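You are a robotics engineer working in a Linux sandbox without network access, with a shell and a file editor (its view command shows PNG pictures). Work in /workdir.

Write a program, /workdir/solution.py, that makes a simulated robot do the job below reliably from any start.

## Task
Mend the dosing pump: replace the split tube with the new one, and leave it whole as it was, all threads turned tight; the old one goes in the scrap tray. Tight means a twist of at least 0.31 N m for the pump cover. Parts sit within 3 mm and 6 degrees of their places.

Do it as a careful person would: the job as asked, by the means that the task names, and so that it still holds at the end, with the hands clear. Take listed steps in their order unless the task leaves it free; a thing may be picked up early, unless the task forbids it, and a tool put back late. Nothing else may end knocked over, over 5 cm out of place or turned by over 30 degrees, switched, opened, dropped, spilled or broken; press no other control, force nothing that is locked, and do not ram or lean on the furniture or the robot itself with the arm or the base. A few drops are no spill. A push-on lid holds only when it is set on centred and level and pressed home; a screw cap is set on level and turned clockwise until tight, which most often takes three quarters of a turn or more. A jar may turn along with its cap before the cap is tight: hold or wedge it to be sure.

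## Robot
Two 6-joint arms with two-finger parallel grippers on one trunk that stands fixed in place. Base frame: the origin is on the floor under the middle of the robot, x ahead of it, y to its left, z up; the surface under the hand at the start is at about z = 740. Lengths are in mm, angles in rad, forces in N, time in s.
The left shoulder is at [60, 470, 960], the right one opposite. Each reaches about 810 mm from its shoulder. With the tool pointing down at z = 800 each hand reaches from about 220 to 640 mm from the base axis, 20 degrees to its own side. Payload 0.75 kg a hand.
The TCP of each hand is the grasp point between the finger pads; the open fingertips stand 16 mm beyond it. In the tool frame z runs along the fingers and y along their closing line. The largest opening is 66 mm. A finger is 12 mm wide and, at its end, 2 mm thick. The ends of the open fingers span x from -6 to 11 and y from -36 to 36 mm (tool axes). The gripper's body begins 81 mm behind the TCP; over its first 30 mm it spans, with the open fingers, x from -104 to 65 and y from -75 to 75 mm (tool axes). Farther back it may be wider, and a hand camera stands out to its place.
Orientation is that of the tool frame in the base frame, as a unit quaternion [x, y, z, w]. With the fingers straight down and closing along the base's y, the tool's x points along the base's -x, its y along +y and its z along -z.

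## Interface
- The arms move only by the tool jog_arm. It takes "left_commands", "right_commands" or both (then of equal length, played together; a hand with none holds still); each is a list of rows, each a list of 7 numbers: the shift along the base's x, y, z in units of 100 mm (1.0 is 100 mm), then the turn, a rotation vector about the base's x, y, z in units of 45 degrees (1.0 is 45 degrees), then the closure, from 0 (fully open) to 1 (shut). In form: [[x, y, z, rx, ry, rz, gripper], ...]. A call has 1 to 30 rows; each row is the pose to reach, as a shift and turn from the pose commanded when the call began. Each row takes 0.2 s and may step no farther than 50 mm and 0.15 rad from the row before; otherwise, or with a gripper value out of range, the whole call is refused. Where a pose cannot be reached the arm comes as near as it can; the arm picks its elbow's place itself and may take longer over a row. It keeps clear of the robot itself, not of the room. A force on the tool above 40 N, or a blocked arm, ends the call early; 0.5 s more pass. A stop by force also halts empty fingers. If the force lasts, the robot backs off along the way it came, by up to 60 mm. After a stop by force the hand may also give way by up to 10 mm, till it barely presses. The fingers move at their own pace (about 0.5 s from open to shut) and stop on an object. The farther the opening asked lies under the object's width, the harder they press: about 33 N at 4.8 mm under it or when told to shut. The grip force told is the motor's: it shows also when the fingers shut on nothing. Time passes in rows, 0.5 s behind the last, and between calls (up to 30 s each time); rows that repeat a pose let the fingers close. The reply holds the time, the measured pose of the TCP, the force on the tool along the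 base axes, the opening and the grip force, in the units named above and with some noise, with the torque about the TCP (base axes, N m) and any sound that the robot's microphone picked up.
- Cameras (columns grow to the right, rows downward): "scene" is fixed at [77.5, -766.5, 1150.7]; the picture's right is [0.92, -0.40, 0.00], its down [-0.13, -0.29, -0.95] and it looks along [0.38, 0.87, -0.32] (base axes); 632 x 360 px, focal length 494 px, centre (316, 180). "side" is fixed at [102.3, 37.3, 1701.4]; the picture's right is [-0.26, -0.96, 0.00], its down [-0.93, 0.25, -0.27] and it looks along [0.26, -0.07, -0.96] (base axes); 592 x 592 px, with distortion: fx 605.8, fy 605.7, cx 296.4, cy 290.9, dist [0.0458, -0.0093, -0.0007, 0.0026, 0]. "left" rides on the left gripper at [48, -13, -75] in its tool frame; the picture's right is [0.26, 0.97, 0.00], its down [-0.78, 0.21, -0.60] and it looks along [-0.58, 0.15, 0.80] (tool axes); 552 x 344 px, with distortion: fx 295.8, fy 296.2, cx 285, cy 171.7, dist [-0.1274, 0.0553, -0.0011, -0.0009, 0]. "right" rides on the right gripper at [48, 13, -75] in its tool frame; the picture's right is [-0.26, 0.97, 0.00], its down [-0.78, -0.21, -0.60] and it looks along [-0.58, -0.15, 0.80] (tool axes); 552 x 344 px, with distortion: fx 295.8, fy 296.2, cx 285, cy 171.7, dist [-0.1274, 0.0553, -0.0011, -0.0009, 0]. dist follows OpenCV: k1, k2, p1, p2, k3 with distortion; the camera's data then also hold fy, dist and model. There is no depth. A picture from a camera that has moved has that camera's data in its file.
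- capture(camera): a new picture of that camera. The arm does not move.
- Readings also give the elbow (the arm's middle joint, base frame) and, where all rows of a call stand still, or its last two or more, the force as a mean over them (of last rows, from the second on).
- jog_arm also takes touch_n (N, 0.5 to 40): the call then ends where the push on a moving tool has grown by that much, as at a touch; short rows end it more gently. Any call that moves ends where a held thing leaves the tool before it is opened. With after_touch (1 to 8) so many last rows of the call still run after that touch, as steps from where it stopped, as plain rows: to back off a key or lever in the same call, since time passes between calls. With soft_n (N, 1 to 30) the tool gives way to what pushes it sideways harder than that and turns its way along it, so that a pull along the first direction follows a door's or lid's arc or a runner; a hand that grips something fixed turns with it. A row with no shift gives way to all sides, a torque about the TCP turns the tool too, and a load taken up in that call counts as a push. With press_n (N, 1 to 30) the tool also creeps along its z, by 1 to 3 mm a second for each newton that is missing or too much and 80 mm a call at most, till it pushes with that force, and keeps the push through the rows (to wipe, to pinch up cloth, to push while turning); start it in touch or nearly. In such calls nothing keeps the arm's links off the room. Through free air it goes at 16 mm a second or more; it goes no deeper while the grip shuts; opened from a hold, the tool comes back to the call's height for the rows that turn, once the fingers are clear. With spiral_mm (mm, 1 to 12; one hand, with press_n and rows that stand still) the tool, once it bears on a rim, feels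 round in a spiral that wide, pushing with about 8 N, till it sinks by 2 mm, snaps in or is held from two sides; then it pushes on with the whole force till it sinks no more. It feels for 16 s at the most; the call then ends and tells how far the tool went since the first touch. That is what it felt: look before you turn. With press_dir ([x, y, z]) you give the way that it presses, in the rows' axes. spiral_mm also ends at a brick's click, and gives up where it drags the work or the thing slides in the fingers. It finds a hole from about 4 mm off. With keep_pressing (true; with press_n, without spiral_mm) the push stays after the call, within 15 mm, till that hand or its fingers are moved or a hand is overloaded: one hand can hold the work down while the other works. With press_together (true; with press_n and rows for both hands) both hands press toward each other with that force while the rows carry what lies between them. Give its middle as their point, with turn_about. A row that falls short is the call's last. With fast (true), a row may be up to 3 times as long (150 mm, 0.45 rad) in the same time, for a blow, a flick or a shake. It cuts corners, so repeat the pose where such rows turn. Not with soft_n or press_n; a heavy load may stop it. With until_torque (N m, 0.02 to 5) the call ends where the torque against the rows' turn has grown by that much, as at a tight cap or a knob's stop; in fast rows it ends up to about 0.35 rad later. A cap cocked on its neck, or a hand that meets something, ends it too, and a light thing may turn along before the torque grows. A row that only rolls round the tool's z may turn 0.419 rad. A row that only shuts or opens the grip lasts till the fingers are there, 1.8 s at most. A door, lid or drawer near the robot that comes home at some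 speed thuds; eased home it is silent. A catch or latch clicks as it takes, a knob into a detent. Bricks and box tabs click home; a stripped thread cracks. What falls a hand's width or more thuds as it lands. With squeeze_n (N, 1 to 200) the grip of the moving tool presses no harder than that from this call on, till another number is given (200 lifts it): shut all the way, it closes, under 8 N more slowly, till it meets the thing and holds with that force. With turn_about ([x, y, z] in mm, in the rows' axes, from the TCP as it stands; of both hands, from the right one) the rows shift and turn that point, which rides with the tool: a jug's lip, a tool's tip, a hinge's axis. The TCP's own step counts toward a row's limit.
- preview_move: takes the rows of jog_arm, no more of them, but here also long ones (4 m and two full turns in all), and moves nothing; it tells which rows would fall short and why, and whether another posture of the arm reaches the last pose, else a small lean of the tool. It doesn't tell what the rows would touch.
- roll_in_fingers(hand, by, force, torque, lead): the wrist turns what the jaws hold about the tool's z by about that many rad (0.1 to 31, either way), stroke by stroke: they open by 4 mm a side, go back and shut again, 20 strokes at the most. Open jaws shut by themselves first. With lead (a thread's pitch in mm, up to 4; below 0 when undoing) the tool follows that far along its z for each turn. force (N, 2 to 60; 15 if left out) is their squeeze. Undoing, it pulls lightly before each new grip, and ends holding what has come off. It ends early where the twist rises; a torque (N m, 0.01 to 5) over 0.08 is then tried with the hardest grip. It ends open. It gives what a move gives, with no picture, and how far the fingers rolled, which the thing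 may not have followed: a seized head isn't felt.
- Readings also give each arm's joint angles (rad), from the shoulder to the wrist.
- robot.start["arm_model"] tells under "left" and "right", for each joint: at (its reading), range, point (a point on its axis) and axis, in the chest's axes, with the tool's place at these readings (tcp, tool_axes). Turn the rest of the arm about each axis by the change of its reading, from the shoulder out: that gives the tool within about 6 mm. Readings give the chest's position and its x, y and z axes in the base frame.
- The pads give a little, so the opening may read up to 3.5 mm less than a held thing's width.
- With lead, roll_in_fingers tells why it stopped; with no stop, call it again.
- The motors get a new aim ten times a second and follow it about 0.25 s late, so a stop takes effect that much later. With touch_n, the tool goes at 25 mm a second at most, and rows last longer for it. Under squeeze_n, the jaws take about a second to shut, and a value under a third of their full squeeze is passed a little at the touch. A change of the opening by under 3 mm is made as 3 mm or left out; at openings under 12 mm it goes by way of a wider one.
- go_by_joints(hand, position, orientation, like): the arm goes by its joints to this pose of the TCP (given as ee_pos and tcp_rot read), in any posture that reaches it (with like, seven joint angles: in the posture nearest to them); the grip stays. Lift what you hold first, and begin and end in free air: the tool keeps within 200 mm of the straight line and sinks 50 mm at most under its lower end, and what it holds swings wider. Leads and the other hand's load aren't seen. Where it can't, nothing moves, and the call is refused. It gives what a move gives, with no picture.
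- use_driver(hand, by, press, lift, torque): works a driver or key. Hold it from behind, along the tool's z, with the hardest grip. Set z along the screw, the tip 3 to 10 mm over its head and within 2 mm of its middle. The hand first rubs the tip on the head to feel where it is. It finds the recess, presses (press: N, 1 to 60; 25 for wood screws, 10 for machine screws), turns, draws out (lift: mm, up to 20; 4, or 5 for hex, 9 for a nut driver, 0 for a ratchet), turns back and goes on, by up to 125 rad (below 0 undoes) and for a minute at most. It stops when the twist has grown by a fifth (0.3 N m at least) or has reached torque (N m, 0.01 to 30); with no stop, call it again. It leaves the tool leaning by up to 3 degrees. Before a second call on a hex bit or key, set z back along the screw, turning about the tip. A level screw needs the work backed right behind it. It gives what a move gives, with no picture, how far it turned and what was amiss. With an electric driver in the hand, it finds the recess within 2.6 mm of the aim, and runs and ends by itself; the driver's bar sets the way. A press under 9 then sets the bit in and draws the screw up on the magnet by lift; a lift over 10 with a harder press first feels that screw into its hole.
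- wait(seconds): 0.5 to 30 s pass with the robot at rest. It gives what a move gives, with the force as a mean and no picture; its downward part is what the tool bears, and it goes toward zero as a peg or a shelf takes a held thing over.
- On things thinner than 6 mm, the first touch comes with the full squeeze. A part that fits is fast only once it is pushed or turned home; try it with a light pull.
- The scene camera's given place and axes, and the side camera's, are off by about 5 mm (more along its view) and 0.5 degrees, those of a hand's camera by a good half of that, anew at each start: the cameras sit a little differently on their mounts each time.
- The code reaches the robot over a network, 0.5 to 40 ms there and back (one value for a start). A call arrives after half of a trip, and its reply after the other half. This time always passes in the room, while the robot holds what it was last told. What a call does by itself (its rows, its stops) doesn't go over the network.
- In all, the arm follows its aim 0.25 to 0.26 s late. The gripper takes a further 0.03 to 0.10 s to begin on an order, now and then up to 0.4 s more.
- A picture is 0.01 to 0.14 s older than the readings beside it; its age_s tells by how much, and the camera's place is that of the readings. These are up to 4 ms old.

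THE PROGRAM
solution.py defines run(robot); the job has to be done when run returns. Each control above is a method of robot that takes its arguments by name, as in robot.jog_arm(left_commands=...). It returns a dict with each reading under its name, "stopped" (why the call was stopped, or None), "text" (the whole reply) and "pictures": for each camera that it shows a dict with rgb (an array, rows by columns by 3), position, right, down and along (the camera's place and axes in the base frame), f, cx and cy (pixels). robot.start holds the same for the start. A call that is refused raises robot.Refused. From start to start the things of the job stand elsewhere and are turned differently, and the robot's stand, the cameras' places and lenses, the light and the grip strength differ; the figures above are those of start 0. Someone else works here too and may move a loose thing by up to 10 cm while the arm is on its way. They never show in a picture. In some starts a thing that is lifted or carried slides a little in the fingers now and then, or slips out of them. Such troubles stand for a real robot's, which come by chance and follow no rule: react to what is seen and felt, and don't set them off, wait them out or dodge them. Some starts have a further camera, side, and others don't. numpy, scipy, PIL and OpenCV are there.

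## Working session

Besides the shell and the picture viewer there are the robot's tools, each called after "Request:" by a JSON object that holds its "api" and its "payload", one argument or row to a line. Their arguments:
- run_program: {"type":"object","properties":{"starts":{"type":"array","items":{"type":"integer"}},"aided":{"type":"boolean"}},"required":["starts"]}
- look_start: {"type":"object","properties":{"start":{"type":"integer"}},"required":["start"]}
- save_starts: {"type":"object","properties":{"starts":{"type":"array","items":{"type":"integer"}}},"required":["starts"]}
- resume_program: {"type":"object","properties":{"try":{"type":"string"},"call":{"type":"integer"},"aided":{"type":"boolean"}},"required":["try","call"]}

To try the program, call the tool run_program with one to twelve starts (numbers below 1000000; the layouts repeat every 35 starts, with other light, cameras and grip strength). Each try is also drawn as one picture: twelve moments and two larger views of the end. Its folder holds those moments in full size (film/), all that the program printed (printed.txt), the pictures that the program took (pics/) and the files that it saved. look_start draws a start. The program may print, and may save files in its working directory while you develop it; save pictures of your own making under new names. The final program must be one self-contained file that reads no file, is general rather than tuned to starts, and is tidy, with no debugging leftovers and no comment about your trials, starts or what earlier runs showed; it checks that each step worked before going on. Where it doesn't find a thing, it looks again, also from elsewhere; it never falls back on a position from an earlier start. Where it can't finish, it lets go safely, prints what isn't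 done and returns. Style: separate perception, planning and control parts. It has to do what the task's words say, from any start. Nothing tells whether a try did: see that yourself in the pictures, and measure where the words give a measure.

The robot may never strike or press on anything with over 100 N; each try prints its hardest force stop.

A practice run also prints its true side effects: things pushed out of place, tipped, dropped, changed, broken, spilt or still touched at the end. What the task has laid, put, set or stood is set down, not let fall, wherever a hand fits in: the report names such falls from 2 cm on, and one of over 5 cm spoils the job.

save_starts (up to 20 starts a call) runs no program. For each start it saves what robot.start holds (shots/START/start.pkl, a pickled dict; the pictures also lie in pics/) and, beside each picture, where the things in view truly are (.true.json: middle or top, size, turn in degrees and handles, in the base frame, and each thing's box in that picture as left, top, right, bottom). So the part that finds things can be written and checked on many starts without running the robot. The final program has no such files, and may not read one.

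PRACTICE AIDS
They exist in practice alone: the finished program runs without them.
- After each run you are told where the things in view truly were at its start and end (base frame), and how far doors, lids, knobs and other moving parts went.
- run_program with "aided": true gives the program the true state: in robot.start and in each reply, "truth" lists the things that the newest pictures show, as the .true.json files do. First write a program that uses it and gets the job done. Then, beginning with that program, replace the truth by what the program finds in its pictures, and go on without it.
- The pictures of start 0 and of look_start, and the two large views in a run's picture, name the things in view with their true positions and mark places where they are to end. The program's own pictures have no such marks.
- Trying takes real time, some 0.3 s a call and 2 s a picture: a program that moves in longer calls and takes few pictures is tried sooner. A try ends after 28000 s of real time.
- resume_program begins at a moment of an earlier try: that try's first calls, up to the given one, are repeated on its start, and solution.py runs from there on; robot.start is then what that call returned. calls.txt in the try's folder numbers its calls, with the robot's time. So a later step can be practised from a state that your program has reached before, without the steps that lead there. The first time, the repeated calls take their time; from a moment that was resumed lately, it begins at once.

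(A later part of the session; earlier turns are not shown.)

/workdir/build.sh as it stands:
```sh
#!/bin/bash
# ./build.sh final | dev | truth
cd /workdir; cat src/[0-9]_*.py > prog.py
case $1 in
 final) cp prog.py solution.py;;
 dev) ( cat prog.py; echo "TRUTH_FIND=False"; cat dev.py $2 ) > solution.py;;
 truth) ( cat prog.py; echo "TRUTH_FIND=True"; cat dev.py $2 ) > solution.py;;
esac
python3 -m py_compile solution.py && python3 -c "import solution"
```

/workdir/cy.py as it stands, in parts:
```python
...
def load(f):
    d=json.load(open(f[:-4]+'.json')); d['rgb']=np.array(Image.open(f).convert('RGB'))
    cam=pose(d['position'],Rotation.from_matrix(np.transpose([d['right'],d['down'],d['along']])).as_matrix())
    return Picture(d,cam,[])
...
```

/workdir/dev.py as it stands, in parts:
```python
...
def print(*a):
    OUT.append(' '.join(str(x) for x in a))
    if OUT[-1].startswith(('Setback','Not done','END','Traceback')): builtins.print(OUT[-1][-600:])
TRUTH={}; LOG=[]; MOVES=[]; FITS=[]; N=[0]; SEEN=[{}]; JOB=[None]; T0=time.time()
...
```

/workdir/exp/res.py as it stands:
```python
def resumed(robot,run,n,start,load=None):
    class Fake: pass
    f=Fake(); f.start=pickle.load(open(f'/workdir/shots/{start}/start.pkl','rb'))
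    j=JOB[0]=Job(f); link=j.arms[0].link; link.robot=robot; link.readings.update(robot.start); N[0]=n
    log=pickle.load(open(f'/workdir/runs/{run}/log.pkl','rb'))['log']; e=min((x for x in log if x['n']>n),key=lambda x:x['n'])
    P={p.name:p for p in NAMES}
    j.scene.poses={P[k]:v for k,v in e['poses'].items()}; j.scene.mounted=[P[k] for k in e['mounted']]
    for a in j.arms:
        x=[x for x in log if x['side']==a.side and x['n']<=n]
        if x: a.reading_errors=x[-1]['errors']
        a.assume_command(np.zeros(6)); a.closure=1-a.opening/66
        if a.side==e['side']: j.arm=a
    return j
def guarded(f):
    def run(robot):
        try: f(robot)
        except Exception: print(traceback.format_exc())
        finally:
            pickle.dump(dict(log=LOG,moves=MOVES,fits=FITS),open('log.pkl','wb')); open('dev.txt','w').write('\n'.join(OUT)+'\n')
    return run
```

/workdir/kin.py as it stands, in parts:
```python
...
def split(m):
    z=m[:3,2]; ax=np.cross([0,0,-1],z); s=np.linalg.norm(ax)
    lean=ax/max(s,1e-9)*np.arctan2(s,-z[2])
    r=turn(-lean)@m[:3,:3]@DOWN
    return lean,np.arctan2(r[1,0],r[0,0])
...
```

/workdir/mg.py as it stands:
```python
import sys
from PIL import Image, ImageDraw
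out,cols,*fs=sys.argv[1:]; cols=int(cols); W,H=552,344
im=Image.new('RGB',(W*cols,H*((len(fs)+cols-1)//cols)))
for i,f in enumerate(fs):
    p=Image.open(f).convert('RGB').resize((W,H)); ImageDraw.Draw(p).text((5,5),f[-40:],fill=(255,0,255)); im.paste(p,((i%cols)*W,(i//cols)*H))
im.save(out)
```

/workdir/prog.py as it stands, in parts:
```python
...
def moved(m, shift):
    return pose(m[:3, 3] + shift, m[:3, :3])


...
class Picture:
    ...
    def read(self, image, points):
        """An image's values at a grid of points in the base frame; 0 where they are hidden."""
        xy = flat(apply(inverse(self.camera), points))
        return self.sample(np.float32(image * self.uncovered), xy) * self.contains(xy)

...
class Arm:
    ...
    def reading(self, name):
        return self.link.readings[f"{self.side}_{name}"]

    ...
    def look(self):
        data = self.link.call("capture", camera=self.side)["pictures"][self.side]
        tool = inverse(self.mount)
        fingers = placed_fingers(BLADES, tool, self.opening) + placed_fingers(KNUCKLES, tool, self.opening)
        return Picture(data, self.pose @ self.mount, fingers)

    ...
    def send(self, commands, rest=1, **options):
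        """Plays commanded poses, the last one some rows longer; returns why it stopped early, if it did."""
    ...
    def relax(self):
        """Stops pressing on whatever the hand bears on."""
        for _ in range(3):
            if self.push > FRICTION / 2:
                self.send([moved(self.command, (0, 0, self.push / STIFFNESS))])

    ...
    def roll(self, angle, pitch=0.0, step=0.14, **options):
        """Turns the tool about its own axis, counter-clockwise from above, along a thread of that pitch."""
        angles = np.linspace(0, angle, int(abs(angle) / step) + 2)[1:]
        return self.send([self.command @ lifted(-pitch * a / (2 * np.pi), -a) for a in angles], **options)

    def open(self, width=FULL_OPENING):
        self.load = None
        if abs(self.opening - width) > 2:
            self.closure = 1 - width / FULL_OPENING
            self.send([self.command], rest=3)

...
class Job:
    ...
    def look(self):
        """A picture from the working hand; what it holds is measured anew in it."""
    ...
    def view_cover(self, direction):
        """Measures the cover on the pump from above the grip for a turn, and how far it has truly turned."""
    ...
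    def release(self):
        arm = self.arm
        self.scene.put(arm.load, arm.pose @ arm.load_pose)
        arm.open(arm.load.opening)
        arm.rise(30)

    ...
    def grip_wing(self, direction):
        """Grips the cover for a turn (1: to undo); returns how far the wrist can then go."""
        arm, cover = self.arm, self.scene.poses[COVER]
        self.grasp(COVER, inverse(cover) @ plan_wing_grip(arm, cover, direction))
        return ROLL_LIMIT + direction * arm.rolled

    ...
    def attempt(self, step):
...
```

Request:
{"api": "run_program", "payload": {
  "starts": [228,231,225,215,221,234],
  "aided": true
}}

```text
start 228: the program ran to its end; ended at 1405 s after 916 calls; force stops 0; side effects: none; picture: runs/078_start228/film.png
truly, at the start (base frame, mm): dosing pump middle [421.0, 28.0, 789.0], turned -70.0 degrees; new tube middle [393.0, 169.0, 760.0], turned -93.0 degrees; pump rotor middle [436.0, 33.0, 825.0], turned -70.0 degrees; pump cover middle [436.0, 33.0, 849.0], turned -70.0 degrees; split tube middle [410.0, 24.0, 822.0], turned -70.0 degrees; scrap tray top [432.0, -141.0, 749.0], turned -93.0 degrees; scrap tray middle [432.0, -141.0, 760.0], turned -93.0 degrees; service tray middle [451.0, 6.0, 748.0], turned -93.0 degrees; blue coupling middle [411.0, -391.0, 748.0], turned 0.0 degrees; red coupling middle [497.0, -381.0, 748.0], turned 0.0 degrees
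truly, at the end (base frame, mm): dosing pump middle [424.0, 27.0, 789.0], turned -69.0 degrees; new tube middle [394.0, 168.0, 760.0], turned -93.0 degrees; pump rotor middle [438.0, 33.0, 825.0], turned -69.0 degrees; pump cover middle [438.0, 33.0, 850.0], turned -67.0 degrees; split tube middle [414.0, 24.0, 822.0], turned -69.0 degrees; scrap tray top [433.0, -143.0, 749.0], turned -93.0 degrees; service tray middle [452.0, 4.0, 748.0], turned -93.0 degrees; scrap tray middle [433.0, -143.0, 760.0], turned -93.0 degrees; blue coupling middle [411.0, -391.0, 748.0], turned 0.0 degrees; red coupling middle [368.0, -501.0, 748.0], turned 0.0 degrees; pump leaflet middle [773.0, 93.0, 873.0], turned -83.0 degrees; black plug middle [325.0, -533.0, 748.0], turned 180.0 degrees; red coupling middle [497.0, -381.0, 748.0], turned 0.0 degrees; detergent pack middle [614.0, -404.0, 822.0], turned -90.0 degrees; rinse aid pack middle [614.0, -505.0, 822.0], turned -90.0 degrees; blue hose middle [412.0, -625.0, 744.0]
V0 on -7 F9 lean11 left -7 END 5
V1 on -7 F11 lean10 left -32 END 6
V2 on -6 F6 lean11 left -1 END 5
V0 on -7 F9 lean10 left -7 END -1
V1 on -7 F9 lean10 left -30 END -3
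V2 on -7 F6 lean10 left -3 END 2

start 231: the program ran to its end; ended at 1448 s after 969 calls; force stops 0; side effects: none; picture: runs/078_start231/film.png
truly, at the start (base frame, mm): dosing pump middle [387.0, 2.0, 789.0], turned -84.0 degrees; new tube middle [345.0, 160.0, 760.0], turned -92.0 degrees; pump rotor middle [402.0, 4.0, 825.0], turned -84.0 degrees; pump cover middle [402.0, 4.0, 849.0], turned -84.0 degrees; split tube middle [375.0, 1.0, 822.0], turned -84.0 degrees; scrap tray top [390.0, -150.0, 749.0], turned -92.0 degrees; scrap tray middle [390.0, -150.0, 760.0], turned -92.0 degrees; service tray middle [406.0, -3.0, 748.0], turned -92.0 degrees; blue coupling middle [361.0, -391.0, 748.0], turned 0.0 degrees
truly, at the end (base frame, mm): dosing pump middle [391.0, -1.0, 789.0], turned -83.0 degrees; new tube middle [347.0, 157.0, 760.0], turned -92.0 degrees; pump rotor middle [406.0, 2.0, 825.0], turned -83.0 degrees; pump cover middle [406.0, 1.0, 850.0], turned -96.0 degrees; split tube middle [380.0, -1.0, 822.0], turned -83.0 degrees; scrap tray top [392.0, -153.0, 749.0], turned -92.0 degrees; service tray middle [408.0, -5.0, 748.0], turned -92.0 degrees; scrap tray middle [392.0, -153.0, 760.0], turned -92.0 degrees; blue coupling middle [361.0, -391.0, 748.0], turned 0.0 degrees; red coupling middle [447.0, -381.0, 748.0], turned 0.0 degrees; red coupling middle [318.0, -501.0, 748.0], turned 0.0 degrees; pump leaflet middle [713.0, 58.0, 873.0], turned -102.0 degrees; detergent pack middle [564.0, -404.0, 822.0], turned -90.0 degrees; black plug middle [275.0, -533.0, 748.0], turned 180.0 degrees; blue coupling middle [404.0, -551.0, 748.0], turned 0.0 degrees; rinse aid pack middle [564.0, -505.0, 822.0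], turned -90.0 degrees
V0 on -6 F12 lean10 left -6 END 3
V1 on -7 F10 lean10 left -31 END 2
V2 on -6 F8 lean11 left -4 END 5
V0 on -7 F5 lean10 left -7 END 4
V1 on -6 F10 lean11 left -30 END 3
V2 on -7 F9 lean10 left -5 END -13

start 225: the program ran to its end; ended at 1439 s after 931 calls; force stops 0; side effects: none; picture: runs/078_start225/film.png
truly, at the start (base frame, mm): dosing pump middle [501.0, -83.0, 789.0], turned -78.0 degrees; new tube middle [397.0, 52.0, 760.0], turned -90.0 degrees; pump rotor middle [515.0, -80.0, 825.0], turned -78.0 degrees; pump cover middle [515.0, -80.0, 849.0], turned -78.0 degrees; split tube middle [489.0, -86.0, 822.0], turned -78.0 degrees; scrap tray top [455.0, -255.0, 749.0], turned -90.0 degrees; scrap tray middle [455.0, -255.0, 760.0], turned -90.0 degrees; service tray middle [465.0, -107.0, 748.0], turned -90.0 degrees; blue coupling middle [411.0, -491.0, 748.0], turned 0.0 degrees; red coupling middle [497.0, -481.0, 748.0], turned 0.0 degrees
truly, at the end (base frame, mm): dosing pump middle [506.0, -80.0, 789.0], turned -80.0 degrees; new tube middle [401.0, 56.0, 760.0], turned -90.0 degrees; pump rotor middle [521.0, -77.0, 825.0], turned -80.0 degrees; pump cover middle [521.0, -77.0, 849.0], turned -81.0 degrees; split tube middle [496.0, -81.0, 822.0], turned -80.0 degrees; scrap tray top [459.0, -252.0, 749.0], turned -90.0 degrees; service tray middle [468.0, -104.0, 748.0], turned -90.0 degrees; scrap tray middle [459.0, -252.0, 760.0], turned -90.0 degrees; pump leaflet middle [774.0, -6.0, 873.0], turned -83.0 degrees; red coupling middle [497.0, -481.0, 748.0], turned 0.0 degrees; detergent pack middle [614.0, -505.0, 822.0], turned -90.0 degrees; blue coupling middle [411.0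, -491.0, 748.0], turned 0.0 degrees
V0 on -7 F5 lean20 left -7 END -8
V1 on -7 F9 lean20 left -30 END -9
Setback: the cover slipped out of the fingers.
V2 on -7 F10 lean20 left -4 END -7
V0 on -7 F7 lean20 left -7 END -7
V1 on -7 F9 lean20 left -30 END -7
V2 on -6 F7 lean21 left 0 END -1

start 215: the program ran to its end; ended at 1550 s after 1000 calls; force stops 0; side effects: none; picture: runs/078_start215/film.png
truly, at the start (base frame, mm): dosing pump middle [358.0, 94.0, 789.0], turned -82.0 degrees; new tube middle [350.0, 243.0, 760.0], turned -95.0 degrees; pump rotor middle [373.0, 96.0, 825.0], turned -82.0 degrees; pump cover middle [373.0, 96.0, 849.0], turned -82.0 degrees; split tube middle [346.0, 92.0, 822.0], turned -82.0 degrees; scrap tray top [382.0, -69.0, 749.0], turned -95.0 degrees; scrap tray middle [382.0, -69.0, 760.0], turned -95.0 degrees; service tray middle [404.0, 78.0, 748.0], turned -95.0 degrees; blue coupling middle [361.0, -341.0, 748.0], turned 0.0 degrees; red coupling middle [447.0, -331.0, 748.0], turned 0.0 degrees; pump leaflet middle [717.0, 116.0, 873.0], turned -85.0 degrees; detergent pack middle [564.0, -355.0, 822.0], turned -90.0 degrees
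truly, at the end (base frame, mm): dosing pump middle [364.0, 89.0, 789.0], turned -82.0 degrees; new tube middle [352.0, 239.0, 760.0], turned -95.0 degrees; pump rotor middle [378.0, 91.0, 825.0], turned -82.0 degrees; pump cover middle [378.0, 91.0, 850.0], turned -79.0 degrees; split tube middle [352.0, 87.0, 822.0], turned -82.0 degrees; scrap tray top [384.0, -73.0, 749.0], turned -95.0 degrees; service tray middle [406.0, 74.0, 748.0], turned -95.0 degrees; scrap tray middle [384.0, -73.0, 760.0], turned -95.0 degrees; blue coupling middle [361.0, -341.0, 748.0], turned 0.0 degrees; red coupling middle [318.0, -451.0, 748.0], turned 0.0 degrees; black plug middle [275.0, -483.0, 748.0], turned 180.0 degrees; red coupling middle [447.0, -331.0, 748.0], turned 0.0 degrees; detergent pack middle [564.0, -355.0, 822.0], turned -90.0 degrees; blue coupling middle [404.0, -501.0, 748.0], turned 0.0 degrees; pump leaflet middle [717.0, 116.0, 873.0], turned -85.0 degrees; rinse aid pack middle [564.0, -456.0, 822.0], turned -90.0 degrees
Setback: the cover slipped out of the fingers.
V0 on -7 F9 lean15 left -7 END -2
V1 on -7 F9 lean15 left -30 END -1
V2 on -7 F10 lean14 left -5 END -14
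Setback: the cover slipped out of the fingers.
Setback: the cover slipped out of the fingers.
V0 on -7 F10 lean20 left -7 END 4
V1 on -7 F7 lean15 left -30 END 2
V2 on -7 F10 lean15 left -5 END 3

start 221: the program ran to its end; ended at 1546 s after 1037 calls; force stops 5, the hardest at 44 N; side effects: none; picture: runs/078_start221/film.png
truly, at the start (base frame, mm): dosing pump middle [351.0, 2.0, 789.0], turned -86.0 degrees; new tube middle [324.0, 123.0, 760.0], turned -88.0 degrees; pump rotor middle [366.0, 4.0, 825.0], turned -86.0 degrees; pump cover middle [366.0, 4.0, 849.0], turned -86.0 degrees; split tube middle [339.0, 2.0, 822.0], turned -86.0 degrees; scrap tray top [391.0, -183.0, 749.0], turned -88.0 degrees; scrap tray middle [391.0, -183.0, 760.0], turned -88.0 degrees; service tray middle [396.0, -35.0, 748.0], turned -88.0 degrees; blue coupling middle [361.0, -391.0, 748.0], turned 0.0 degrees; red coupling middle [447.0, -381.0, 748.0], turned 0.0 degrees; detergent pack middle [564.0, -404.0, 822.0], turned -90.0 degrees; red coupling middle [318.0, -501.0, 748.0], turned 0.0 degrees; pump leaflet middle [716.0, 111.0, 873.0], turned -103.0 degrees; rinse aid pack middle [564.0, -505.0, 822.0], turned -90.0 degrees; blue coupling middle [404.0, -551.0, 748.0], turned 0.0 degrees
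truly, at the end (base frame, mm): dosing pump middle [354.0, 6.0, 789.0], turned -86.0 degrees; new tube middle [326.0, 125.0, 760.0], turned -88.0 degrees; pump rotor middle [369.0, 7.0, 825.0], turned -86.0 degrees; pump cover middle [369.0, 7.0, 850.0], turned -88.0 degrees; split tube middle [343.0, 5.0, 822.0], turned -86.0 degrees; scrap tray top [393.0, -181.0, 749.0], turned -88.0 degrees; service tray middle [398.0, -33.0, 748.0], turned -88.0 degrees; scrap tray middle [393.0, -181.0, 760.0], turned -88.0 degrees; pump leaflet middle [716.0, 111.0, 873.0], turned -103.0 degrees; red coupling middle [447.0, -381.0, 748.0], turned 0.0 degrees; blue coupling middle [361.0, -391.0, 748.0], turned 0.0 degrees; detergent pack middle [564.0, -404.0, 822.0], turned -90.0 degrees
Setback: the cover is not where it was.
V0 on -6 F8 lean4 left -6 END -21
V1 on -7 F12 lean0 left -30 END -2
V2 on -6 F5 lean4 left -3 END -2
V0 on -6 F12 lean0 left -6 END -2
Setback: the cover does not go into its place.
Setback: the right hand met something.
V1 on -7 F8 lean0 left -30 END -2
V2 on -7 F14 lean10 left -4 END -2

start 234: the program ran to its end; ended at 1444 s after 909 calls; force stops 0; side effects: none; picture: runs/078_start234/film.png
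truly, at the start (base frame, mm): dosing pump middle [394.0, 79.0, 789.0], turned -97.0 degrees; new tube middle [446.0, 244.0, 760.0], turned 63.0 degrees; pump rotor middle [409.0, 77.0, 825.0], turned -97.0 degrees; pump cover middle [409.0, 77.0, 849.0], turned -97.0 degrees; split tube middle [382.0, 80.0, 822.0], turned -97.0 degrees; scrap tray top [410.0, -72.0, 749.0], turned -91.0 degrees; scrap tray middle [410.0, -72.0, 760.0], turned -91.0 degrees; service tray middle [422.0, 76.0, 748.0], turned -91.0 degrees; blue coupling middle [361.0, -341.0, 748.0], turned 0.0 degrees; red coupling middle [447.0, -331.0, 748.0], turned 0.0 degrees; detergent pack middle [564.0, -355.0, 822.0], turned -90.0 degrees; pump leaflet middle [703.0, 124.0, 873.0], turned -93.0 degrees
truly, at the end (base frame, mm): dosing pump middle [394.0, 74.0, 789.0], turned -100.0 degrees; new tube middle [448.0, 242.0, 760.0], turned 63.0 degrees; pump rotor middle [408.0, 71.0, 825.0], turned -100.0 degrees; pump cover middle [408.0, 71.0, 850.0], turned -98.0 degrees; split tube middle [382.0, 76.0, 822.0], turned -100.0 degrees; scrap tray top [412.0, -74.0, 749.0], turned -91.0 degrees; service tray middle [424.0, 74.0, 748.0], turned -91.0 degrees; scrap tray middle [412.0, -74.0, 760.0], turned -91.0 degrees; blue coupling middle [361.0, -341.0, 748.0], turned 0.0 degrees; red coupling middle [318.0, -451.0, 748.0], turned 0.0 degrees; black plug middle [275.0, -483.0, 748.0], turned 180.0 degrees; red coupling middle [447.0, -331.0, 748.0], turned 0.0 degrees; pump leaflet middle [703.0, 124.0, 873.0], turned -93.0 degrees; blue coupling middle [404.0, -501.0, 748.0], turned 0.0 degrees; detergent pack middle [564.0, -355.0, 822.0], turned -90.0 degrees; rinse aid pack middle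 [564.0, -456.0, 822.0], turned -90.0 degrees
V0 on -7 F12 lean10 left -7 END 5
V1 on -7 F5 lean4 left -30 END 6
V2 on -7 F8 lean5 left -1 END 8
V0 on -7 F7 lean4 left -7 END -11
V1 on -7 F9 lean5 left -31 END 4
V2 on -7 F5 lean5 left -5 END 2
```

```bash
cd /workdir && cat > exp/y3.py <<'EOF'
exec(open('/workdir/exp/res.py').read())
def ty(j):
    j.arm.look()
    return '%d'%((TRUTH['pump cover']['yaw']-TRUTH['dosing pump']['yaw']+90)%180-90)
@guarded
def run(robot):
    j=JOB[0]=Job(robot); j.attempt(j.survey)
    j.view_cover(1); a=j.arm
    L=[]
    for s in (0.1,0.018,0.018,-0.1,-0.018,-0.018): a.roll(s,rest=2); L.append('%.2f'%a.twist)
    builtins.print('free',*L,'raw',TRUTH['pump cover'])
    j.grip_wing(1); a.send([moved(a.command,(0,0,-4))])
    for step,n,lim in ((0.018,30,9),(-0.018,60,0.95),(0.018,36,9),(-0.018,60,0.57),(0.018,26,9)):
        L=[]
        for k in range(n):
            a.roll(step,rest=2); t=a.twist; L.append('%s:%.0f'%(ty(j),100*t))
            if t>lim: break
        builtins.print('undo' if step>0 else 'tighten',*L,'pump',TRUTH['dosing pump']['yaw'],'F',np.round(a.reading('ft_force')))
    a.relax(); j.release()
EOF
./build.sh dev exp/y3.py; grep -n "STOP\|Setback" runs/078_start221/dev.txt | cut -c1-200 | grep -v "torque\|push on"
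```

```text
37:[71] STOP stopped in row 5 (right hand): the force on the tool changed
46:Setback: the cover is not where it was.
124:[228] STOP stopped in row 6 (right hand): the force on the tool changed
196:[364] STOP stopped in row 6 (right hand): the force on the tool changed
271:[496] STOP stopped in row 6 (right hand): the force on the tool changed
344:[622] STOP stopped in row 5 (right hand): the force on the tool changed
371:[667] STOP stopped in row 3 (right hand): the force on the tool passed its limit at 42 N (the readings are from after the stop); the commanded pose is now the measured one
384:[684] STOP stopped in row 3 (right hand): the force on the tool passed its limit at 42 N (the readings are from after the stop); the commanded pose is now the measured one
397:[701] STOP stopped in row 3 (right hand): the force on the tool passed its limit at 44 N (the readings are from after the stop); the commanded pose is now the measured one
410:[719] STOP stopped in row 4 (right hand): the force on the tool passed its limit at 43 N (the readings are from after the stop); the commanded pose is now the measured one
425:Setback: the cover does not go into its place.
470:[811] STOP stopped in row 3 (right hand): the force on the tool passed its limit at 40 N (the readings are from after the stop); the commanded pose is now the measured one
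471:Setback: the right hand met something.
550:[947] STOP stopped in row 5 (right hand): the force on the tool changed
```

Request:
{"api": "run_program", "payload": {
  "starts": [228,234,225],
  "aided": true
}}

```text
start 228: the program ran to its end; ended at 219 s after 330 calls; force stops 0; side effects: none; picture: runs/079_start228/film.png
truly, at the start (base frame, mm): dosing pump middle [421.0, 28.0, 789.0], turned -70.0 degrees; new tube middle [393.0, 169.0, 760.0], turned -93.0 degrees; pump rotor middle [436.0, 33.0, 825.0], turned -70.0 degrees; pump cover middle [436.0, 33.0, 849.0], turned -70.0 degrees; split tube middle [410.0, 24.0, 822.0], turned -70.0 degrees; scrap tray top [432.0, -141.0, 749.0], turned -93.0 degrees; scrap tray middle [432.0, -141.0, 760.0], turned -93.0 degrees; service tray middle [451.0, 6.0, 748.0], turned -93.0 degrees; blue coupling middle [411.0, -391.0, 748.0], turned 0.0 degrees; red coupling middle [497.0, -381.0, 748.0], turned 0.0 degrees
truly, at the end (base frame, mm): dosing pump middle [422.0, 27.0, 789.0], turned -70.0 degrees; new tube middle [393.0, 169.0, 760.0], turned -93.0 degrees; pump rotor middle [436.0, 33.0, 825.0], turned -70.0 degrees; pump cover middle [436.0, 33.0, 850.0], turned -36.0 degrees; split tube middle [411.0, 23.0, 822.0], turned -70.0 degrees; scrap tray top [433.0, -142.0, 749.0], turned -93.0 degrees; service tray middle [451.0, 6.0, 748.0], turned -93.0 degrees; scrap tray middle [433.0, -142.0, 760.0], turned -93.0 degrees; blue coupling middle [411.0, -391.0, 748.0], turned 0.0 degrees; red coupling middle [368.0, -501.0, 748.0], turned 0.0 degrees; pump leaflet middle [773.0, 93.0, 873.0], turned -83.0 degrees; black plug middle [325.0, -533.0, 748.0], turned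 180.0 degrees; red coupling middle [497.0, -381.0, 748.0], turned 0.0 degrees; detergent pack middle [614.0, -404.0, 822.0], turned -90.0 degrees; rinse aid pack middle [614.0, -505.0, 822.0], turned -90.0 degrees; blue hose middle [412.0, -625.0, 744.0]
free -0.09 -0.12 -0.09 0.15 0.08 0.12 raw {'name': 'pump cover', 'centre': [436.0, 33.0, 849.0], 'size': [95.0, 93.0, 47.0], 'yaw': -70.0, 'tilt': 0, 'foot_top_z': [826.0, 873.0]}
undo 0:-33 0:-54 0:-59 0:-69 1:-71 2:-72 3:-73 4:-73 5:-71 6:-70 6:-69 7:-70 8:-67 9:-62 11:-58 11:-59 13:-56 14:-51 15:-52 16:-47 17:-48 18:-43 19:-39 20:-38 21:-35 22:-35 24:-33 25:-25 26:-24 27:-22 pump -70.0 F [ 7. -8. 13.]
tighten 27:1 27:13 27:22 26:21 26:23 25:30 24:32 23:33 22:37 21:36 21:41 19:42 19:43 18:46 17:45 16:51 15:51 15:53 13:55 12:53 12:55 11:56 10:61 9:63 8:69 7:67 6:68 5:70 4:68 4:70 2:69 2:69 1:66 0:71 0:97 pump -70.0 F [  7. -12.  11.]
undo 0:53 0:9 0:-8 0:-15 0:-25 0:-40 0:-48 0:-65 1:-72 1:-67 2:-72 3:-71 4:-70 5:-71 6:-73 7:-67 8:-65 9:-68 10:-62 11:-62 12:-57 13:-59 14:-52 16:-47 17:-44 17:-47 19:-46 20:-40 21:-39 22:-32 23:-34 24:-30 26:-22 27:-23 28:-18 29:-19 pump -70.0 F [-9. 12.  5.]
tighten 30:12 29:17 28:21 28:21 27:21 26:24 25:25 24:30 23:33 22:33 22:33 21:38 20:41 19:40 18:46 17:42 16:48 16:49 14:50 13:55 12:55 12:57 pump -70.0 F [  8. -11.  11.]
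undo 12:5 12:-19 12:-34 12:-48 12:-59 13:-56 14:-53 15:-48 16:-49 17:-42 18:-45 19:-38 20:-39 21:-37 22:-30 23:-35 24:-32 25:-26 27:-23 28:-22 29:-14 30:-21 31:-20 32:-19 33:-17 34:-19 pump -70.0 F [-9. 12.  4.]

start 234: the program ran to its end; ended at 236 s after 337 calls; force stops 0; side effects: none; picture: runs/079_start234/film.png
truly, at the start (base frame, mm): dosing pump middle [394.0, 79.0, 789.0], turned -97.0 degrees; new tube middle [446.0, 244.0, 760.0], turned 63.0 degrees; pump rotor middle [409.0, 77.0, 825.0], turned -97.0 degrees; pump cover middle [409.0, 77.0, 849.0], turned -97.0 degrees; split tube middle [382.0, 80.0, 822.0], turned -97.0 degrees; scrap tray top [410.0, -72.0, 749.0], turned -91.0 degrees; scrap tray middle [410.0, -72.0, 760.0], turned -91.0 degrees; service tray middle [422.0, 76.0, 748.0], turned -91.0 degrees; blue coupling middle [361.0, -341.0, 748.0], turned 0.0 degrees; red coupling middle [447.0, -331.0, 748.0], turned 0.0 degrees; detergent pack middle [564.0, -355.0, 822.0], turned -90.0 degrees; pump leaflet middle [703.0, 124.0, 873.0], turned -93.0 degrees
truly, at the end (base frame, mm): dosing pump middle [394.0, 80.0, 789.0], turned -97.0 degrees; new tube middle [446.0, 243.0, 760.0], turned 63.0 degrees; pump rotor middle [408.0, 78.0, 825.0], turned -97.0 degrees; pump cover middle [408.0, 78.0, 850.0], turned -61.0 degrees; split tube middle [381.0, 81.0, 822.0], turned -97.0 degrees; scrap tray top [410.0, -72.0, 749.0], turned -91.0 degrees; service tray middle [422.0, 76.0, 748.0], turned -91.0 degrees; scrap tray middle [410.0, -72.0, 760.0], turned -91.0 degrees; blue coupling middle [361.0, -341.0, 748.0], turned 0.0 degrees; red coupling middle [318.0, -451.0, 748.0], turned 0.0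 degrees; pump leaflet middle [703.0, 124.0, 873.0], turned -93.0 degrees; black plug middle [275.0, -483.0, 748.0], turned 180.0 degrees; red coupling middle [447.0, -331.0, 748.0], turned 0.0 degrees; blue coupling middle [404.0, -501.0, 748.0], turned 0.0 degrees; detergent pack middle [564.0, -355.0, 822.0], turned -90.0 degrees; rinse aid pack middle [564.0, -456.0, 822.0], turned -90.0 degrees
free -0.14 -0.12 -0.09 0.11 0.12 0.12 raw {'name': 'pump cover', 'centre': [409.0, 77.0, 849.0], 'size': [95.0, 93.0, 47.0], 'yaw': -97.0, 'tilt': 0, 'foot_top_z': [826.0, 873.0]}
undo 0:-15 0:-47 0:-56 0:-74 1:-70 2:-72 3:-73 4:-74 4:-77 5:-74 6:-70 7:-66 8:-68 10:-67 11:-64 11:-51 12:-58 13:-55 14:-55 15:-53 16:-51 17:-50 18:-46 19:-42 21:-35 22:-39 23:-38 24:-34 25:-30 26:-30 pump -96.0 F [0. 2. 1.]
tighten 26:-5 26:10 26:18 26:27 25:28 24:32 23:34 22:35 21:34 20:39 20:41 19:43 18:46 17:45 16:52 15:52 14:53 13:56 12:56 12:59 11:57 10:65 9:64 8:68 7:66 7:66 6:68 5:73 5:74 4:69 3:72 2:72 1:70 0:74 0:79 0:76 0:80 0:87 0:93 0:91 0:95 0:98 pump -97.0 F [ 1. -2.  1.]
undo 0:52 0:19 0:19 0:14 0:18 0:17 0:17 0:16 0:13 0:2 0:-8 0:-22 0:-39 0:-47 0:-71 0:-72 1:-73 2:-72 3:-72 4:-72 4:-76 6:-75 7:-71 8:-68 9:-69 10:-69 11:-63 12:-63 13:-58 14:-62 15:-55 16:-51 17:-48 18:-47 19:-44 20:-40 pump -97.0 F [ 1.  0. -0.]
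tighten 20:-7 20:-3 20:15 20:22 20:36 19:41 18:44 17:47 17:43 16:51 15:53 14:51 13:58 pump -97.0 F [-6.  5.  0.]
undo 13:2 13:-26 13:-39 13:-48 14:-56 15:-56 16:-48 17:-45 18:-46 19:-40 20:-39 21:-40 22:-37 23:-34 24:-28 25:-32 26:-29 28:-24 29:-20 30:-16 31:-19 32:-16 33:-16 34:-26 35:-23 36:-21 pump -97.0 F [-5.  5. -0.]

start 225: the program ran to its end; ended at 260 s after 352 calls; force stops 0; side effects: none; picture: runs/079_start225/film.png
truly, at the start (base frame, mm): dosing pump middle [501.0, -83.0, 789.0], turned -78.0 degrees; new tube middle [397.0, 52.0, 760.0], turned -90.0 degrees; pump rotor middle [515.0, -80.0, 825.0], turned -78.0 degrees; pump cover middle [515.0, -80.0, 849.0], turned -78.0 degrees; split tube middle [489.0, -86.0, 822.0], turned -78.0 degrees; scrap tray top [455.0, -255.0, 749.0], turned -90.0 degrees; scrap tray middle [455.0, -255.0, 760.0], turned -90.0 degrees; service tray middle [465.0, -107.0, 748.0], turned -90.0 degrees; blue coupling middle [411.0, -491.0, 748.0], turned 0.0 degrees; red coupling middle [497.0, -481.0, 748.0], turned 0.0 degrees
truly, at the end (base frame, mm): dosing pump middle [503.0, -81.0, 789.0], turned -78.0 degrees; new tube middle [399.0, 54.0, 760.0], turned -90.0 degrees; pump rotor middle [518.0, -78.0, 825.0], turned -78.0 degrees; pump cover middle [518.0, -78.0, 850.0], turned -44.0 degrees; split tube middle [492.0, -84.0, 822.0], turned -78.0 degrees; scrap tray top [457.0, -254.0, 749.0], turned -90.0 degrees; service tray middle [466.0, -106.0, 748.0], turned -90.0 degrees; scrap tray middle [457.0, -254.0, 760.0], turned -90.0 degrees; pump leaflet middle [774.0, -6.0, 873.0], turned -83.0 degrees; red coupling middle [497.0, -481.0, 748.0], turned 0.0 degrees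; detergent pack middle [614.0, -505.0, 822.0], turned -90.0 degrees; blue coupling middle [411.0, -491.0, 748.0], turned 0.0 degrees
free -0.07 -0.12 -0.05 0.07 0.05 0.10 raw {'name': 'pump cover', 'centre': [515.0, -80.0, 849.0], 'size': [95.0, 93.0, 47.0], 'yaw': -78.0, 'tilt': 0, 'foot_top_z': [826.0, 873.0]}
undo 0:-29 0:-44 0:-54 0:-64 0:-61 0:-65 0:-62 0:-64 0:-64 0:-64 0:-69 0:-69 0:-68 0:-73 2:-76 2:-73 3:-75 4:-73 5:-74 6:-75 7:-68 9:-71 9:-61 11:-61 12:-59 13:-59 14:-54 15:-51 16:-44 17:-46 pump -78.0 F [-14. -10.   6.]
tighten 17:-13 17:-9 17:-15 17:-17 17:-11 17:-17 17:-13 17:-14 17:-14 17:-5 17:-2 17:12 17:27 17:40 17:43 16:46 15:47 15:48 14:53 12:55 12:57 11:57 10:60 9:65 8:65 8:65 7:65 6:68 5:69 4:73 4:68 3:70 2:71 1:69 0:71 0:74 0:87 0:83 0:98 pump -78.0 F [ 9.  5. 12.]
undo 0:61 0:18 0:11 0:12 0:18 0:2 0:-2 0:-14 0:-19 0:-31 0:-50 0:-59 0:-63 0:-68 0:-70 0:-70 0:-69 1:-66 1:-77 2:-70 2:-63 3:-72 4:-73 5:-73 6:-73 7:-71 8:-64 9:-70 11:-59 11:-60 12:-58 14:-52 15:-54 16:-49 17:-44 18:-42 pump -78.0 F [ 9.  9. 11.]
tighten 18:-17 18:-17 18:-8 18:-11 18:-9 18:-4 18:7 18:15 18:25 18:37 18:40 17:47 16:46 15:48 15:49 14:52 13:53 12:54 11:59 pump -78.0 F [-11. -11.   6.]
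undo 11:7 11:-13 11:-16 11:-34 11:-52 11:-56 11:-61 13:-55 14:-53 14:-48 16:-47 17:-46 18:-43 19:-43 20:-36 21:-37 23:-33 23:-30 25:-25 26:-26 27:-23 28:-15 30:-21 31:-14 32:-15 33:-16 pump -78.0 F [ 9.  8. 12.]
```

```bash
cd /workdir && sed -n 344,384p runs/078_start221/dev.txt | cut -c1-190; echo ...; sed -n 420,476p runs/078_start221/dev.txt | cut -c1-190
```

```text
[622] STOP stopped in row 5 (right hand): the force on the tool changed
[622] lower r (293.1 -332.8 781.1|-0.6 0.6 89.8) s274 F 2 0 0 M -0.07 -0.15 0.05 tw0.05 w 11.1
   plan cover right (0.0 0.0 63.0|0.0 0.0 0.0)  [275, 573]
   fit630 pump 0.79/582 c0.59 (368.3 2.9 806.9|0.2 -0.2 -86.0) T(367 5 807|t0 y-86)
   level right [  0.   0.   2. -27.  29.   0.]
   plan cover right (0.0 0.0 63.0|0.0 0.0 0.0)  [275, 573]
   fit634 cover 1.00/88 c0.77 1.00/86 c0.79 (303.0 -332.7 719.9|0.0 0.0 -90.4) T(307 -330 720.5|t0 y-90)
   settle 2 tol 2.0 [-1.3  0.2  0. ] 0.4
   fit638 cover 0.94/117 c0.75 (302.2 -331.9 720.1|0.0 0.0 -90.3) T(307 -330 720.5|t0 y-90)
   settle 1 tol 2.0 [1.3 1.  2.5] 0.5
   settle 1 tol 1.0 [0.3 0.4 2. ] 0.5
[641] close_on r (302.1 -332.2 781.0|-0.2 0.2 -90.1) s280 F -4 -3 2 M -0.05 -0.01 0.07 tw0.07 w 10.7
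   carry [ 302 -332  781] [ 302 -332  838] [ 337 -152  838] [ 337 -152  903] [367   2 903] [367   2 916]
   fit647 cover 0.32/113 c0.26 0.35/106 c0.27 NOT SEEN T(368 -17 846.5|t72 y-85)
[647] rel cover (1.2 -0.3 42.4|-0.3 -0.4 -0.4) T(22 -1 40|t72 y1) 0.32 0.35 0.77 F -9 -16 -3
   settle 4 tol 1.5 [ 3.5 -1.   1.5] 1.2
   fit652 cover 0.31/139 c0.26 0.37/131 c0.25 NOT SEEN T(365 -17 841.5|t81 y-80)
[652] rel cover (-0.3 -4.1 33.7|-0.6 -1.0 0.4) T(22 -3 34|t81 y6) 0.31 0.37 0.81 F -5 -8 -1
   settle 4 tol 0.7 [  4.4   0.9 -14.5] 0.5
   fit657 cover 0.24/123 c0.13 0.28/117 c0.15 NOT SEEN T(363 -19 837.5|t94 y84)
[657] rel cover (0.9 -4.5 24.5|-0.2 -0.2 -6.4) T(24 -6 30|t94 y170) 0.24 0.28 0.76 F -6 -9 1
   settle 4 tol 0.7 [  3.5   1.7 -14. ] 1.3
   fit662 cover 0.26/124 c0.14 0.28/121 c0.14 NOT SEEN T(363 -20 837.5|t95 y78)
[662] rel cover (2.3 -4.5 23.9|-0.8 -0.9 -6.8) T(25 -7 30|t95 y164) 0.26 0.28 0.78 F -8 -8 4
   settle 3 tol 0.7 [  2.2   0.6 -14. ] 0.9
   fit666 cover 0.31/133 c0.17 0.30/144 c0.17 NOT SEEN T(364 -19 837.5|t94 y79)
[666] rel cover (1.0 -3.0 24.0|-0.7 -0.5 -6.8) T(24 -6 30|t94 y165) 0.31 0.30 0.80 F -9 -10 4
[667] STOP stopped in row 3 (right hand): the force on the tool passed its limit at 42 N (the readings are from after the stop); the commanded pose is now the measured one
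[669] press r (365.6 2.4 892.1|0.5 -0.5 -92.7) s575 F 4 6 7 M -0.29 0.14 0.0 tw0.00 w 10.7
   fit670 cover 0.31/142 c0.17 0.27/141 c0.11 NOT SEEN T(365 -18 837.5|t93 y88)
[670] rel cover (-0.3 -1.1 24.8|0.3 0.1 -6.8) T(23 -5 30|t93 y174) 0.31 0.27 0.78 F 4 6 7
   settle 3 tol 0.7 [  0.9  -0.7 -14.8] 0.6
   fit674 cover 0.30/142 c0.17 0.31/140 c0.18 NOT SEEN T(366 -18 837.5|t93 y85)
[674] rel cover (-1.3 -0.5 24.9|0.2 0.4 -6.6) T(23 -4 30|t93 y171) 0.30 0.31 0.78 F -8 -10 4
   settle 4 tol 0.7 [  2.8   2.4 -14. ] 1.7
   fit679 cover 0.26/137 c0.10 0.29/145 c0.16 NOT SEEN T(364 -21 837.5|t95 y75)
[679] rel cover (3.6 -3.8 23.9|-1.0 -1.3 -6.9) T(26 -6 30|t95 y161) 0.26 0.29 0.78 F -7 -10 4
   settle 3 tol 0.7 [  2.7   2.8 -14.2] 1.2
   fit683 cover 0.30/139 c0.18 0.30/142 c0.18 NOT SEEN T(364 -21 837.5|t94 y78)
[683] rel cover (3.6 -3.7 24.2|-0.7 -1.0 -6.9) T(26 -6 30|t94 y164) 0.30 0.30 0.78 F -8 -10 4
[684] STOP stopped in row 3 (right hand): the force on the tool passed its limit at 42 N (the readings are from after the stop); the commanded pose is now the measured one
...
   settle 4 tol 0.7 [  2.9   3.3 -12.7] 1.7
   fit735 cover 0.29/141 c0.12 0.33/127 c0.18 NOT SEEN T(364 -24 837.5|t97 y82)
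[735] rel cover (4.5 -4.6 22.7|-1.2 -1.2 -6.9) T(29 -6 30|t97 y168) 0.29 0.33 0.75 F -5 -6 2
   fit737 cover 0.36/124 c0.19 0.32/145 c0.16 NOT SEEN T(365 -21 837.5|t96 y97)
[737] rel cover (0.3 -1.2 23.1|0.5 0.2 -7.0) T(26 -5 30|t96 y-177) 0.36 0.32 0.76 F 2 6 40
Setback: the cover does not go into its place.
[744] lower r (361.5 -4.7 889.5|-2.8 1.4 -92.6) s579 F -6 -8 5 M 0.06 -0.02 0.05 tw0.05 w 10.7
   plan cover left (0.0 0.0 63.0|-0.0 -10.0 180.0)  [542, 538]
   fit750 pump 0.78/516 c0.63 (371.1 -3.0 807.8|0.1 -0.3 -87.3) T(368 5 807|t0 y-86)
   level left [  0.  -4.  -4.  43. -31.   0.]
   plan cover left (0.0 0.0 63.0|-0.0 -10.0 180.0)  [542, 546]
   anywhere752 cover T(355 -172 743.5|t18 y-108)
   fit752 cover 0.00/82 c0.00 0.00/81 c0.00 NOT SEEN T(355 -172 743.5|t18 y-108)
   anywhere754 cover T(355 -172 743.5|t18 y-108)
   fit754 cover 0.00/46 c0.00 0.00/45 c0.00 NOT SEEN T(355 -172 743.5|t18 y-108)
   anywhere756 cover T(355 -172 743.5|t18 y-108)
   fit756 cover 0.17/60 c0.00 0.16/56 c0.00 NOT SEEN T(355 -172 743.5|t18 y-108)
   anywhere758 cover T(355 -172 743.5|t18 y-108)
   fit758 cover 0.00/66 c0.00 0.00/68 c0.00 NOT SEEN T(355 -172 743.5|t18 y-108)
   anywhere762 cover 1.00/45 c0.74 (360.8 -184.1 731.7|0.0 0.0 -119.2) 1.00/45 c0.75 (361.6 -177.1 730.4|7.8 0.6 -114.8) T(355 -172 743.5|t18 y-108)
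   fit762 cover 0.00/0 c0.00 0.00/0 c0.00 1.00/45 c0.74 (360.8 -184.1 731.7|0.0 0.0 -119.2) T(355 -172 743.5|t18 y-108)
   plan cover right (0.0 0.0 63.0|0.0 10.0 0.0)  [383, 542]
   fit765 cover 0.78/82 c0.77 0.96/70 c0.82 (343.2 -173.3 735.6|6.3 5.9 -103.8) T(355 -172 743.5|t18 y-108)
   plan cover right (0.0 0.0 63.0|0.0 10.0 0.0)  [383, 542]
   fit769 cover 0.90/81 c0.91 0.98/90 c0.83 (344.2 -185.2 719.0|0.0 0.1 -103.8) T(355 -172 743.5|t18 y-108)
   settle 1 tol 2.0 [1.  1.7 2.2] 0.6
   fit772 cover 0.52/120 c0.90 0.96/142 c0.75 0.95/142 c0.84 (353.6 -173.9 743.3|0.1 -0.1 -105.4) T(355 -172 743.5|t18 y-108)
   settle 1 tol 2.0 [1.1 0.7 1.8] 0.7
   settle 1 tol 1.0 [ 0.1  0.1 -0.8] 0.3
[775] close_on r (353.6 -173.4 806.4|9.7 -2.6 -105.4) s389 F -5 -6 6 M 0.02 0.25 0.04 tw-0.00 w 11.5
   carry [ 354 -173  806] [ 354 -173  840] [ 356 -152  840] [ 356 -152  905] [370  -3 905] [370  -3 918]
[781] rel cover (-5.2 2.5 47.0|0.4 14.3 -0.5) T(4 3 48|t18 y-1) 0.76 0.89 0.55 F 5 9 -2
   settle 1 tol 1.5 [-0.  -0.8 -1.5] 0.4
[783] rel cover (-1.7 0.2 37.6|-0.1 0.3 0.2) T(-3 0 38|t4 y-0) 0.98 0.98 0.64 F -10 -16 -4
   settle 2 tol 0.7 [ 0.5  0.3 -0.2] 0.3
[786] rel cover (-4.0 0.2 12.9|0.3 4.1 -7.8) T(-1 0 12|t4 y-7) 0.89 0.97 0.55 F 5 8 -4
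   settle 2 tol 0.7 [-0.   0.5 -0.6] 0.1
[789] rel cover (-1.4 1.3 10.9|1.0 1.5 -7.0) T(0 0 10|t1 y-6) 0.98 0.96 0.51 F -10 -16 -2
   settle 0 tol 0.7 [-0.2  0.2 -1. ] 0.2
[790] rel cover (-1.4 1.2 10.9|1.0 1.5 -7.0) T(0 0 10|t1 y-6) 0.96 0.97 0.53 F -10 -16 -2
[792] press r (368.0 11.1 875.0|-8.0 -0.8 -92.1) s604 F 3 4 8 M 0.1 0.17 -0.07 tw-0.05 w 11.1
[793] rel cover (-1.4 0.5 6.6|0.5 -0.0 -6.0) T(-1 0 6|t2 y-5) 0.99 0.99 0.48 F 3 4 8
   settle 4 tol 0.7 [-1.8 -3.7 -6.6] 1.4
[798] rel cover (-7.0 4.4 16.3|1.8 2.5 -7.0) T(-5 3 14|t2 y-6) 0.99 0.99 0.49 F 11 20 0
   settle 4 tol 0.7 [-1.4 -0.6 -2.1] 0.3
[803] rel cover (-1.5 2.5 12.1|1.0 1.0 -6.9) T(0 2 10|t1 y-6) 1.00 1.00 0.50 F 1 0 2
   settle 4 tol 0.7 [  0.4  -0.9 -13.4] 0.6
[808] rel cover (-2.3 0.4 23.0|0.9 1.4 -7.0) T(-1 0 22|t1 y-6) 1.00 1.00 0.56 F -9 -15 -2
[809] press r (369.3 12.8 875.7|-6.7 -1.1 -92.6) s602 F -6 -10 9 M -0.27 0.04 -0.05 tw-0.04 w 11.1
[810] rel cover (-4.0 2.9 7.7|0.7 -0.1 -6.9) T(-4 2 6|t2 y-6) 0.97 0.97 0.49 F -6 -10 9
[811] STOP stopped in row 3 (right hand): the force on the tool passed its limit at 40 N (the readings are from after the stop); the commanded pose is now the measured one
Setback: the right hand met something.
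[812] lower r (367.7 10.7 873.3|-6.8 -1.0 -92.5) s599 F 5 6 4 M -0.25 0.21 0.16 tw0.19 w 11.1
   anywhere818 pump 0.67/505 c0.30 (367.9 1.7 807.0|-0.2 -0.0 -86.1) T(368 5 807|t0 y-86)
   fit818 pump 0.67/507 c0.30 0.67/505 c0.30 (367.9 1.7 807.0|-0.2 -0.0 -86.1) T(368 5 807|t0 y-86)
   level right [  0.   0.   2. -25.  25.   0.]
   fit818 cover 1.00/82 c0.85 (367.0 2.8 810.9|0.0 -0.0 -90.5) T(368 6 810.5|t0 y-90)
```

```bash
cd /workdir && python3 - <<'EOF'
import pickle,glob,numpy as np
np.set_printoptions(suppress=True,precision=2,linewidth=200)
d=pickle.load(open('runs/078_start221/log.pkl','rb'))
fs=sorted((f for f in glob.glob('runs/078_start221/pics/*.png') if not '/000_' in f),key=lambda f:int(f.split('/')[-1].split('_')[0]))
print(len(fs),len(d['log']))
sel=[fs[i] for i,e in enumerate(d['log']) if e['n'] in (638,647,657,762,793,810)]
for m in d['moves']:
    if 639<=m[9]<=647: print(m[9],m[5],m[7],m[10],m[11])
import os; os.system('python3 mg.py /tmp/a.png 3 '+' '.join(sel))
EOF
```

```text
178 178
639 [0.51 0.2  2.38 0.04 0.53 2.07] 2 [0.3, -0.4, 2.8] [0.08, 0.01, 0.07]
640 [0.52 0.23 2.37 0.03 0.52 2.09] 2 [-4.5, -3.5, 3.9] [0.0, 0.07, 0.05]
641 [0.52 0.23 2.37 0.03 0.52 2.09] 1 [-4.0, -3.2, 2.5] [-0.05, -0.01, 0.07]
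642 [0.52 0.05 2.34 0.02 0.73 2.1 ] 3 [-0.1, 0.5, -5.9] [0.05, -0.06, -0.01]
643 [0.86 0.43 1.76 0.03 0.94 2.39] 8 [-4.9, -5.9, 2.2] [-0.1, 0.13, 0.13]
644 [0.85 0.32 1.68 0.03 1.12 2.39] 4 [0.0, 0.2, -5.3] [0.12, -0.04, 0.01]
645 [0.99 0.83 0.76 0.02 1.51 2.5 ] 7 [-9.2, -14.7, 3.9] [-0.17, -0.02, 0.14]
646 [0.99 0.85 0.73 0.02 1.54 2.5 ] 2 [-9.2, -16.0, -2.7] [0.03, -0.13, -0.11]
```

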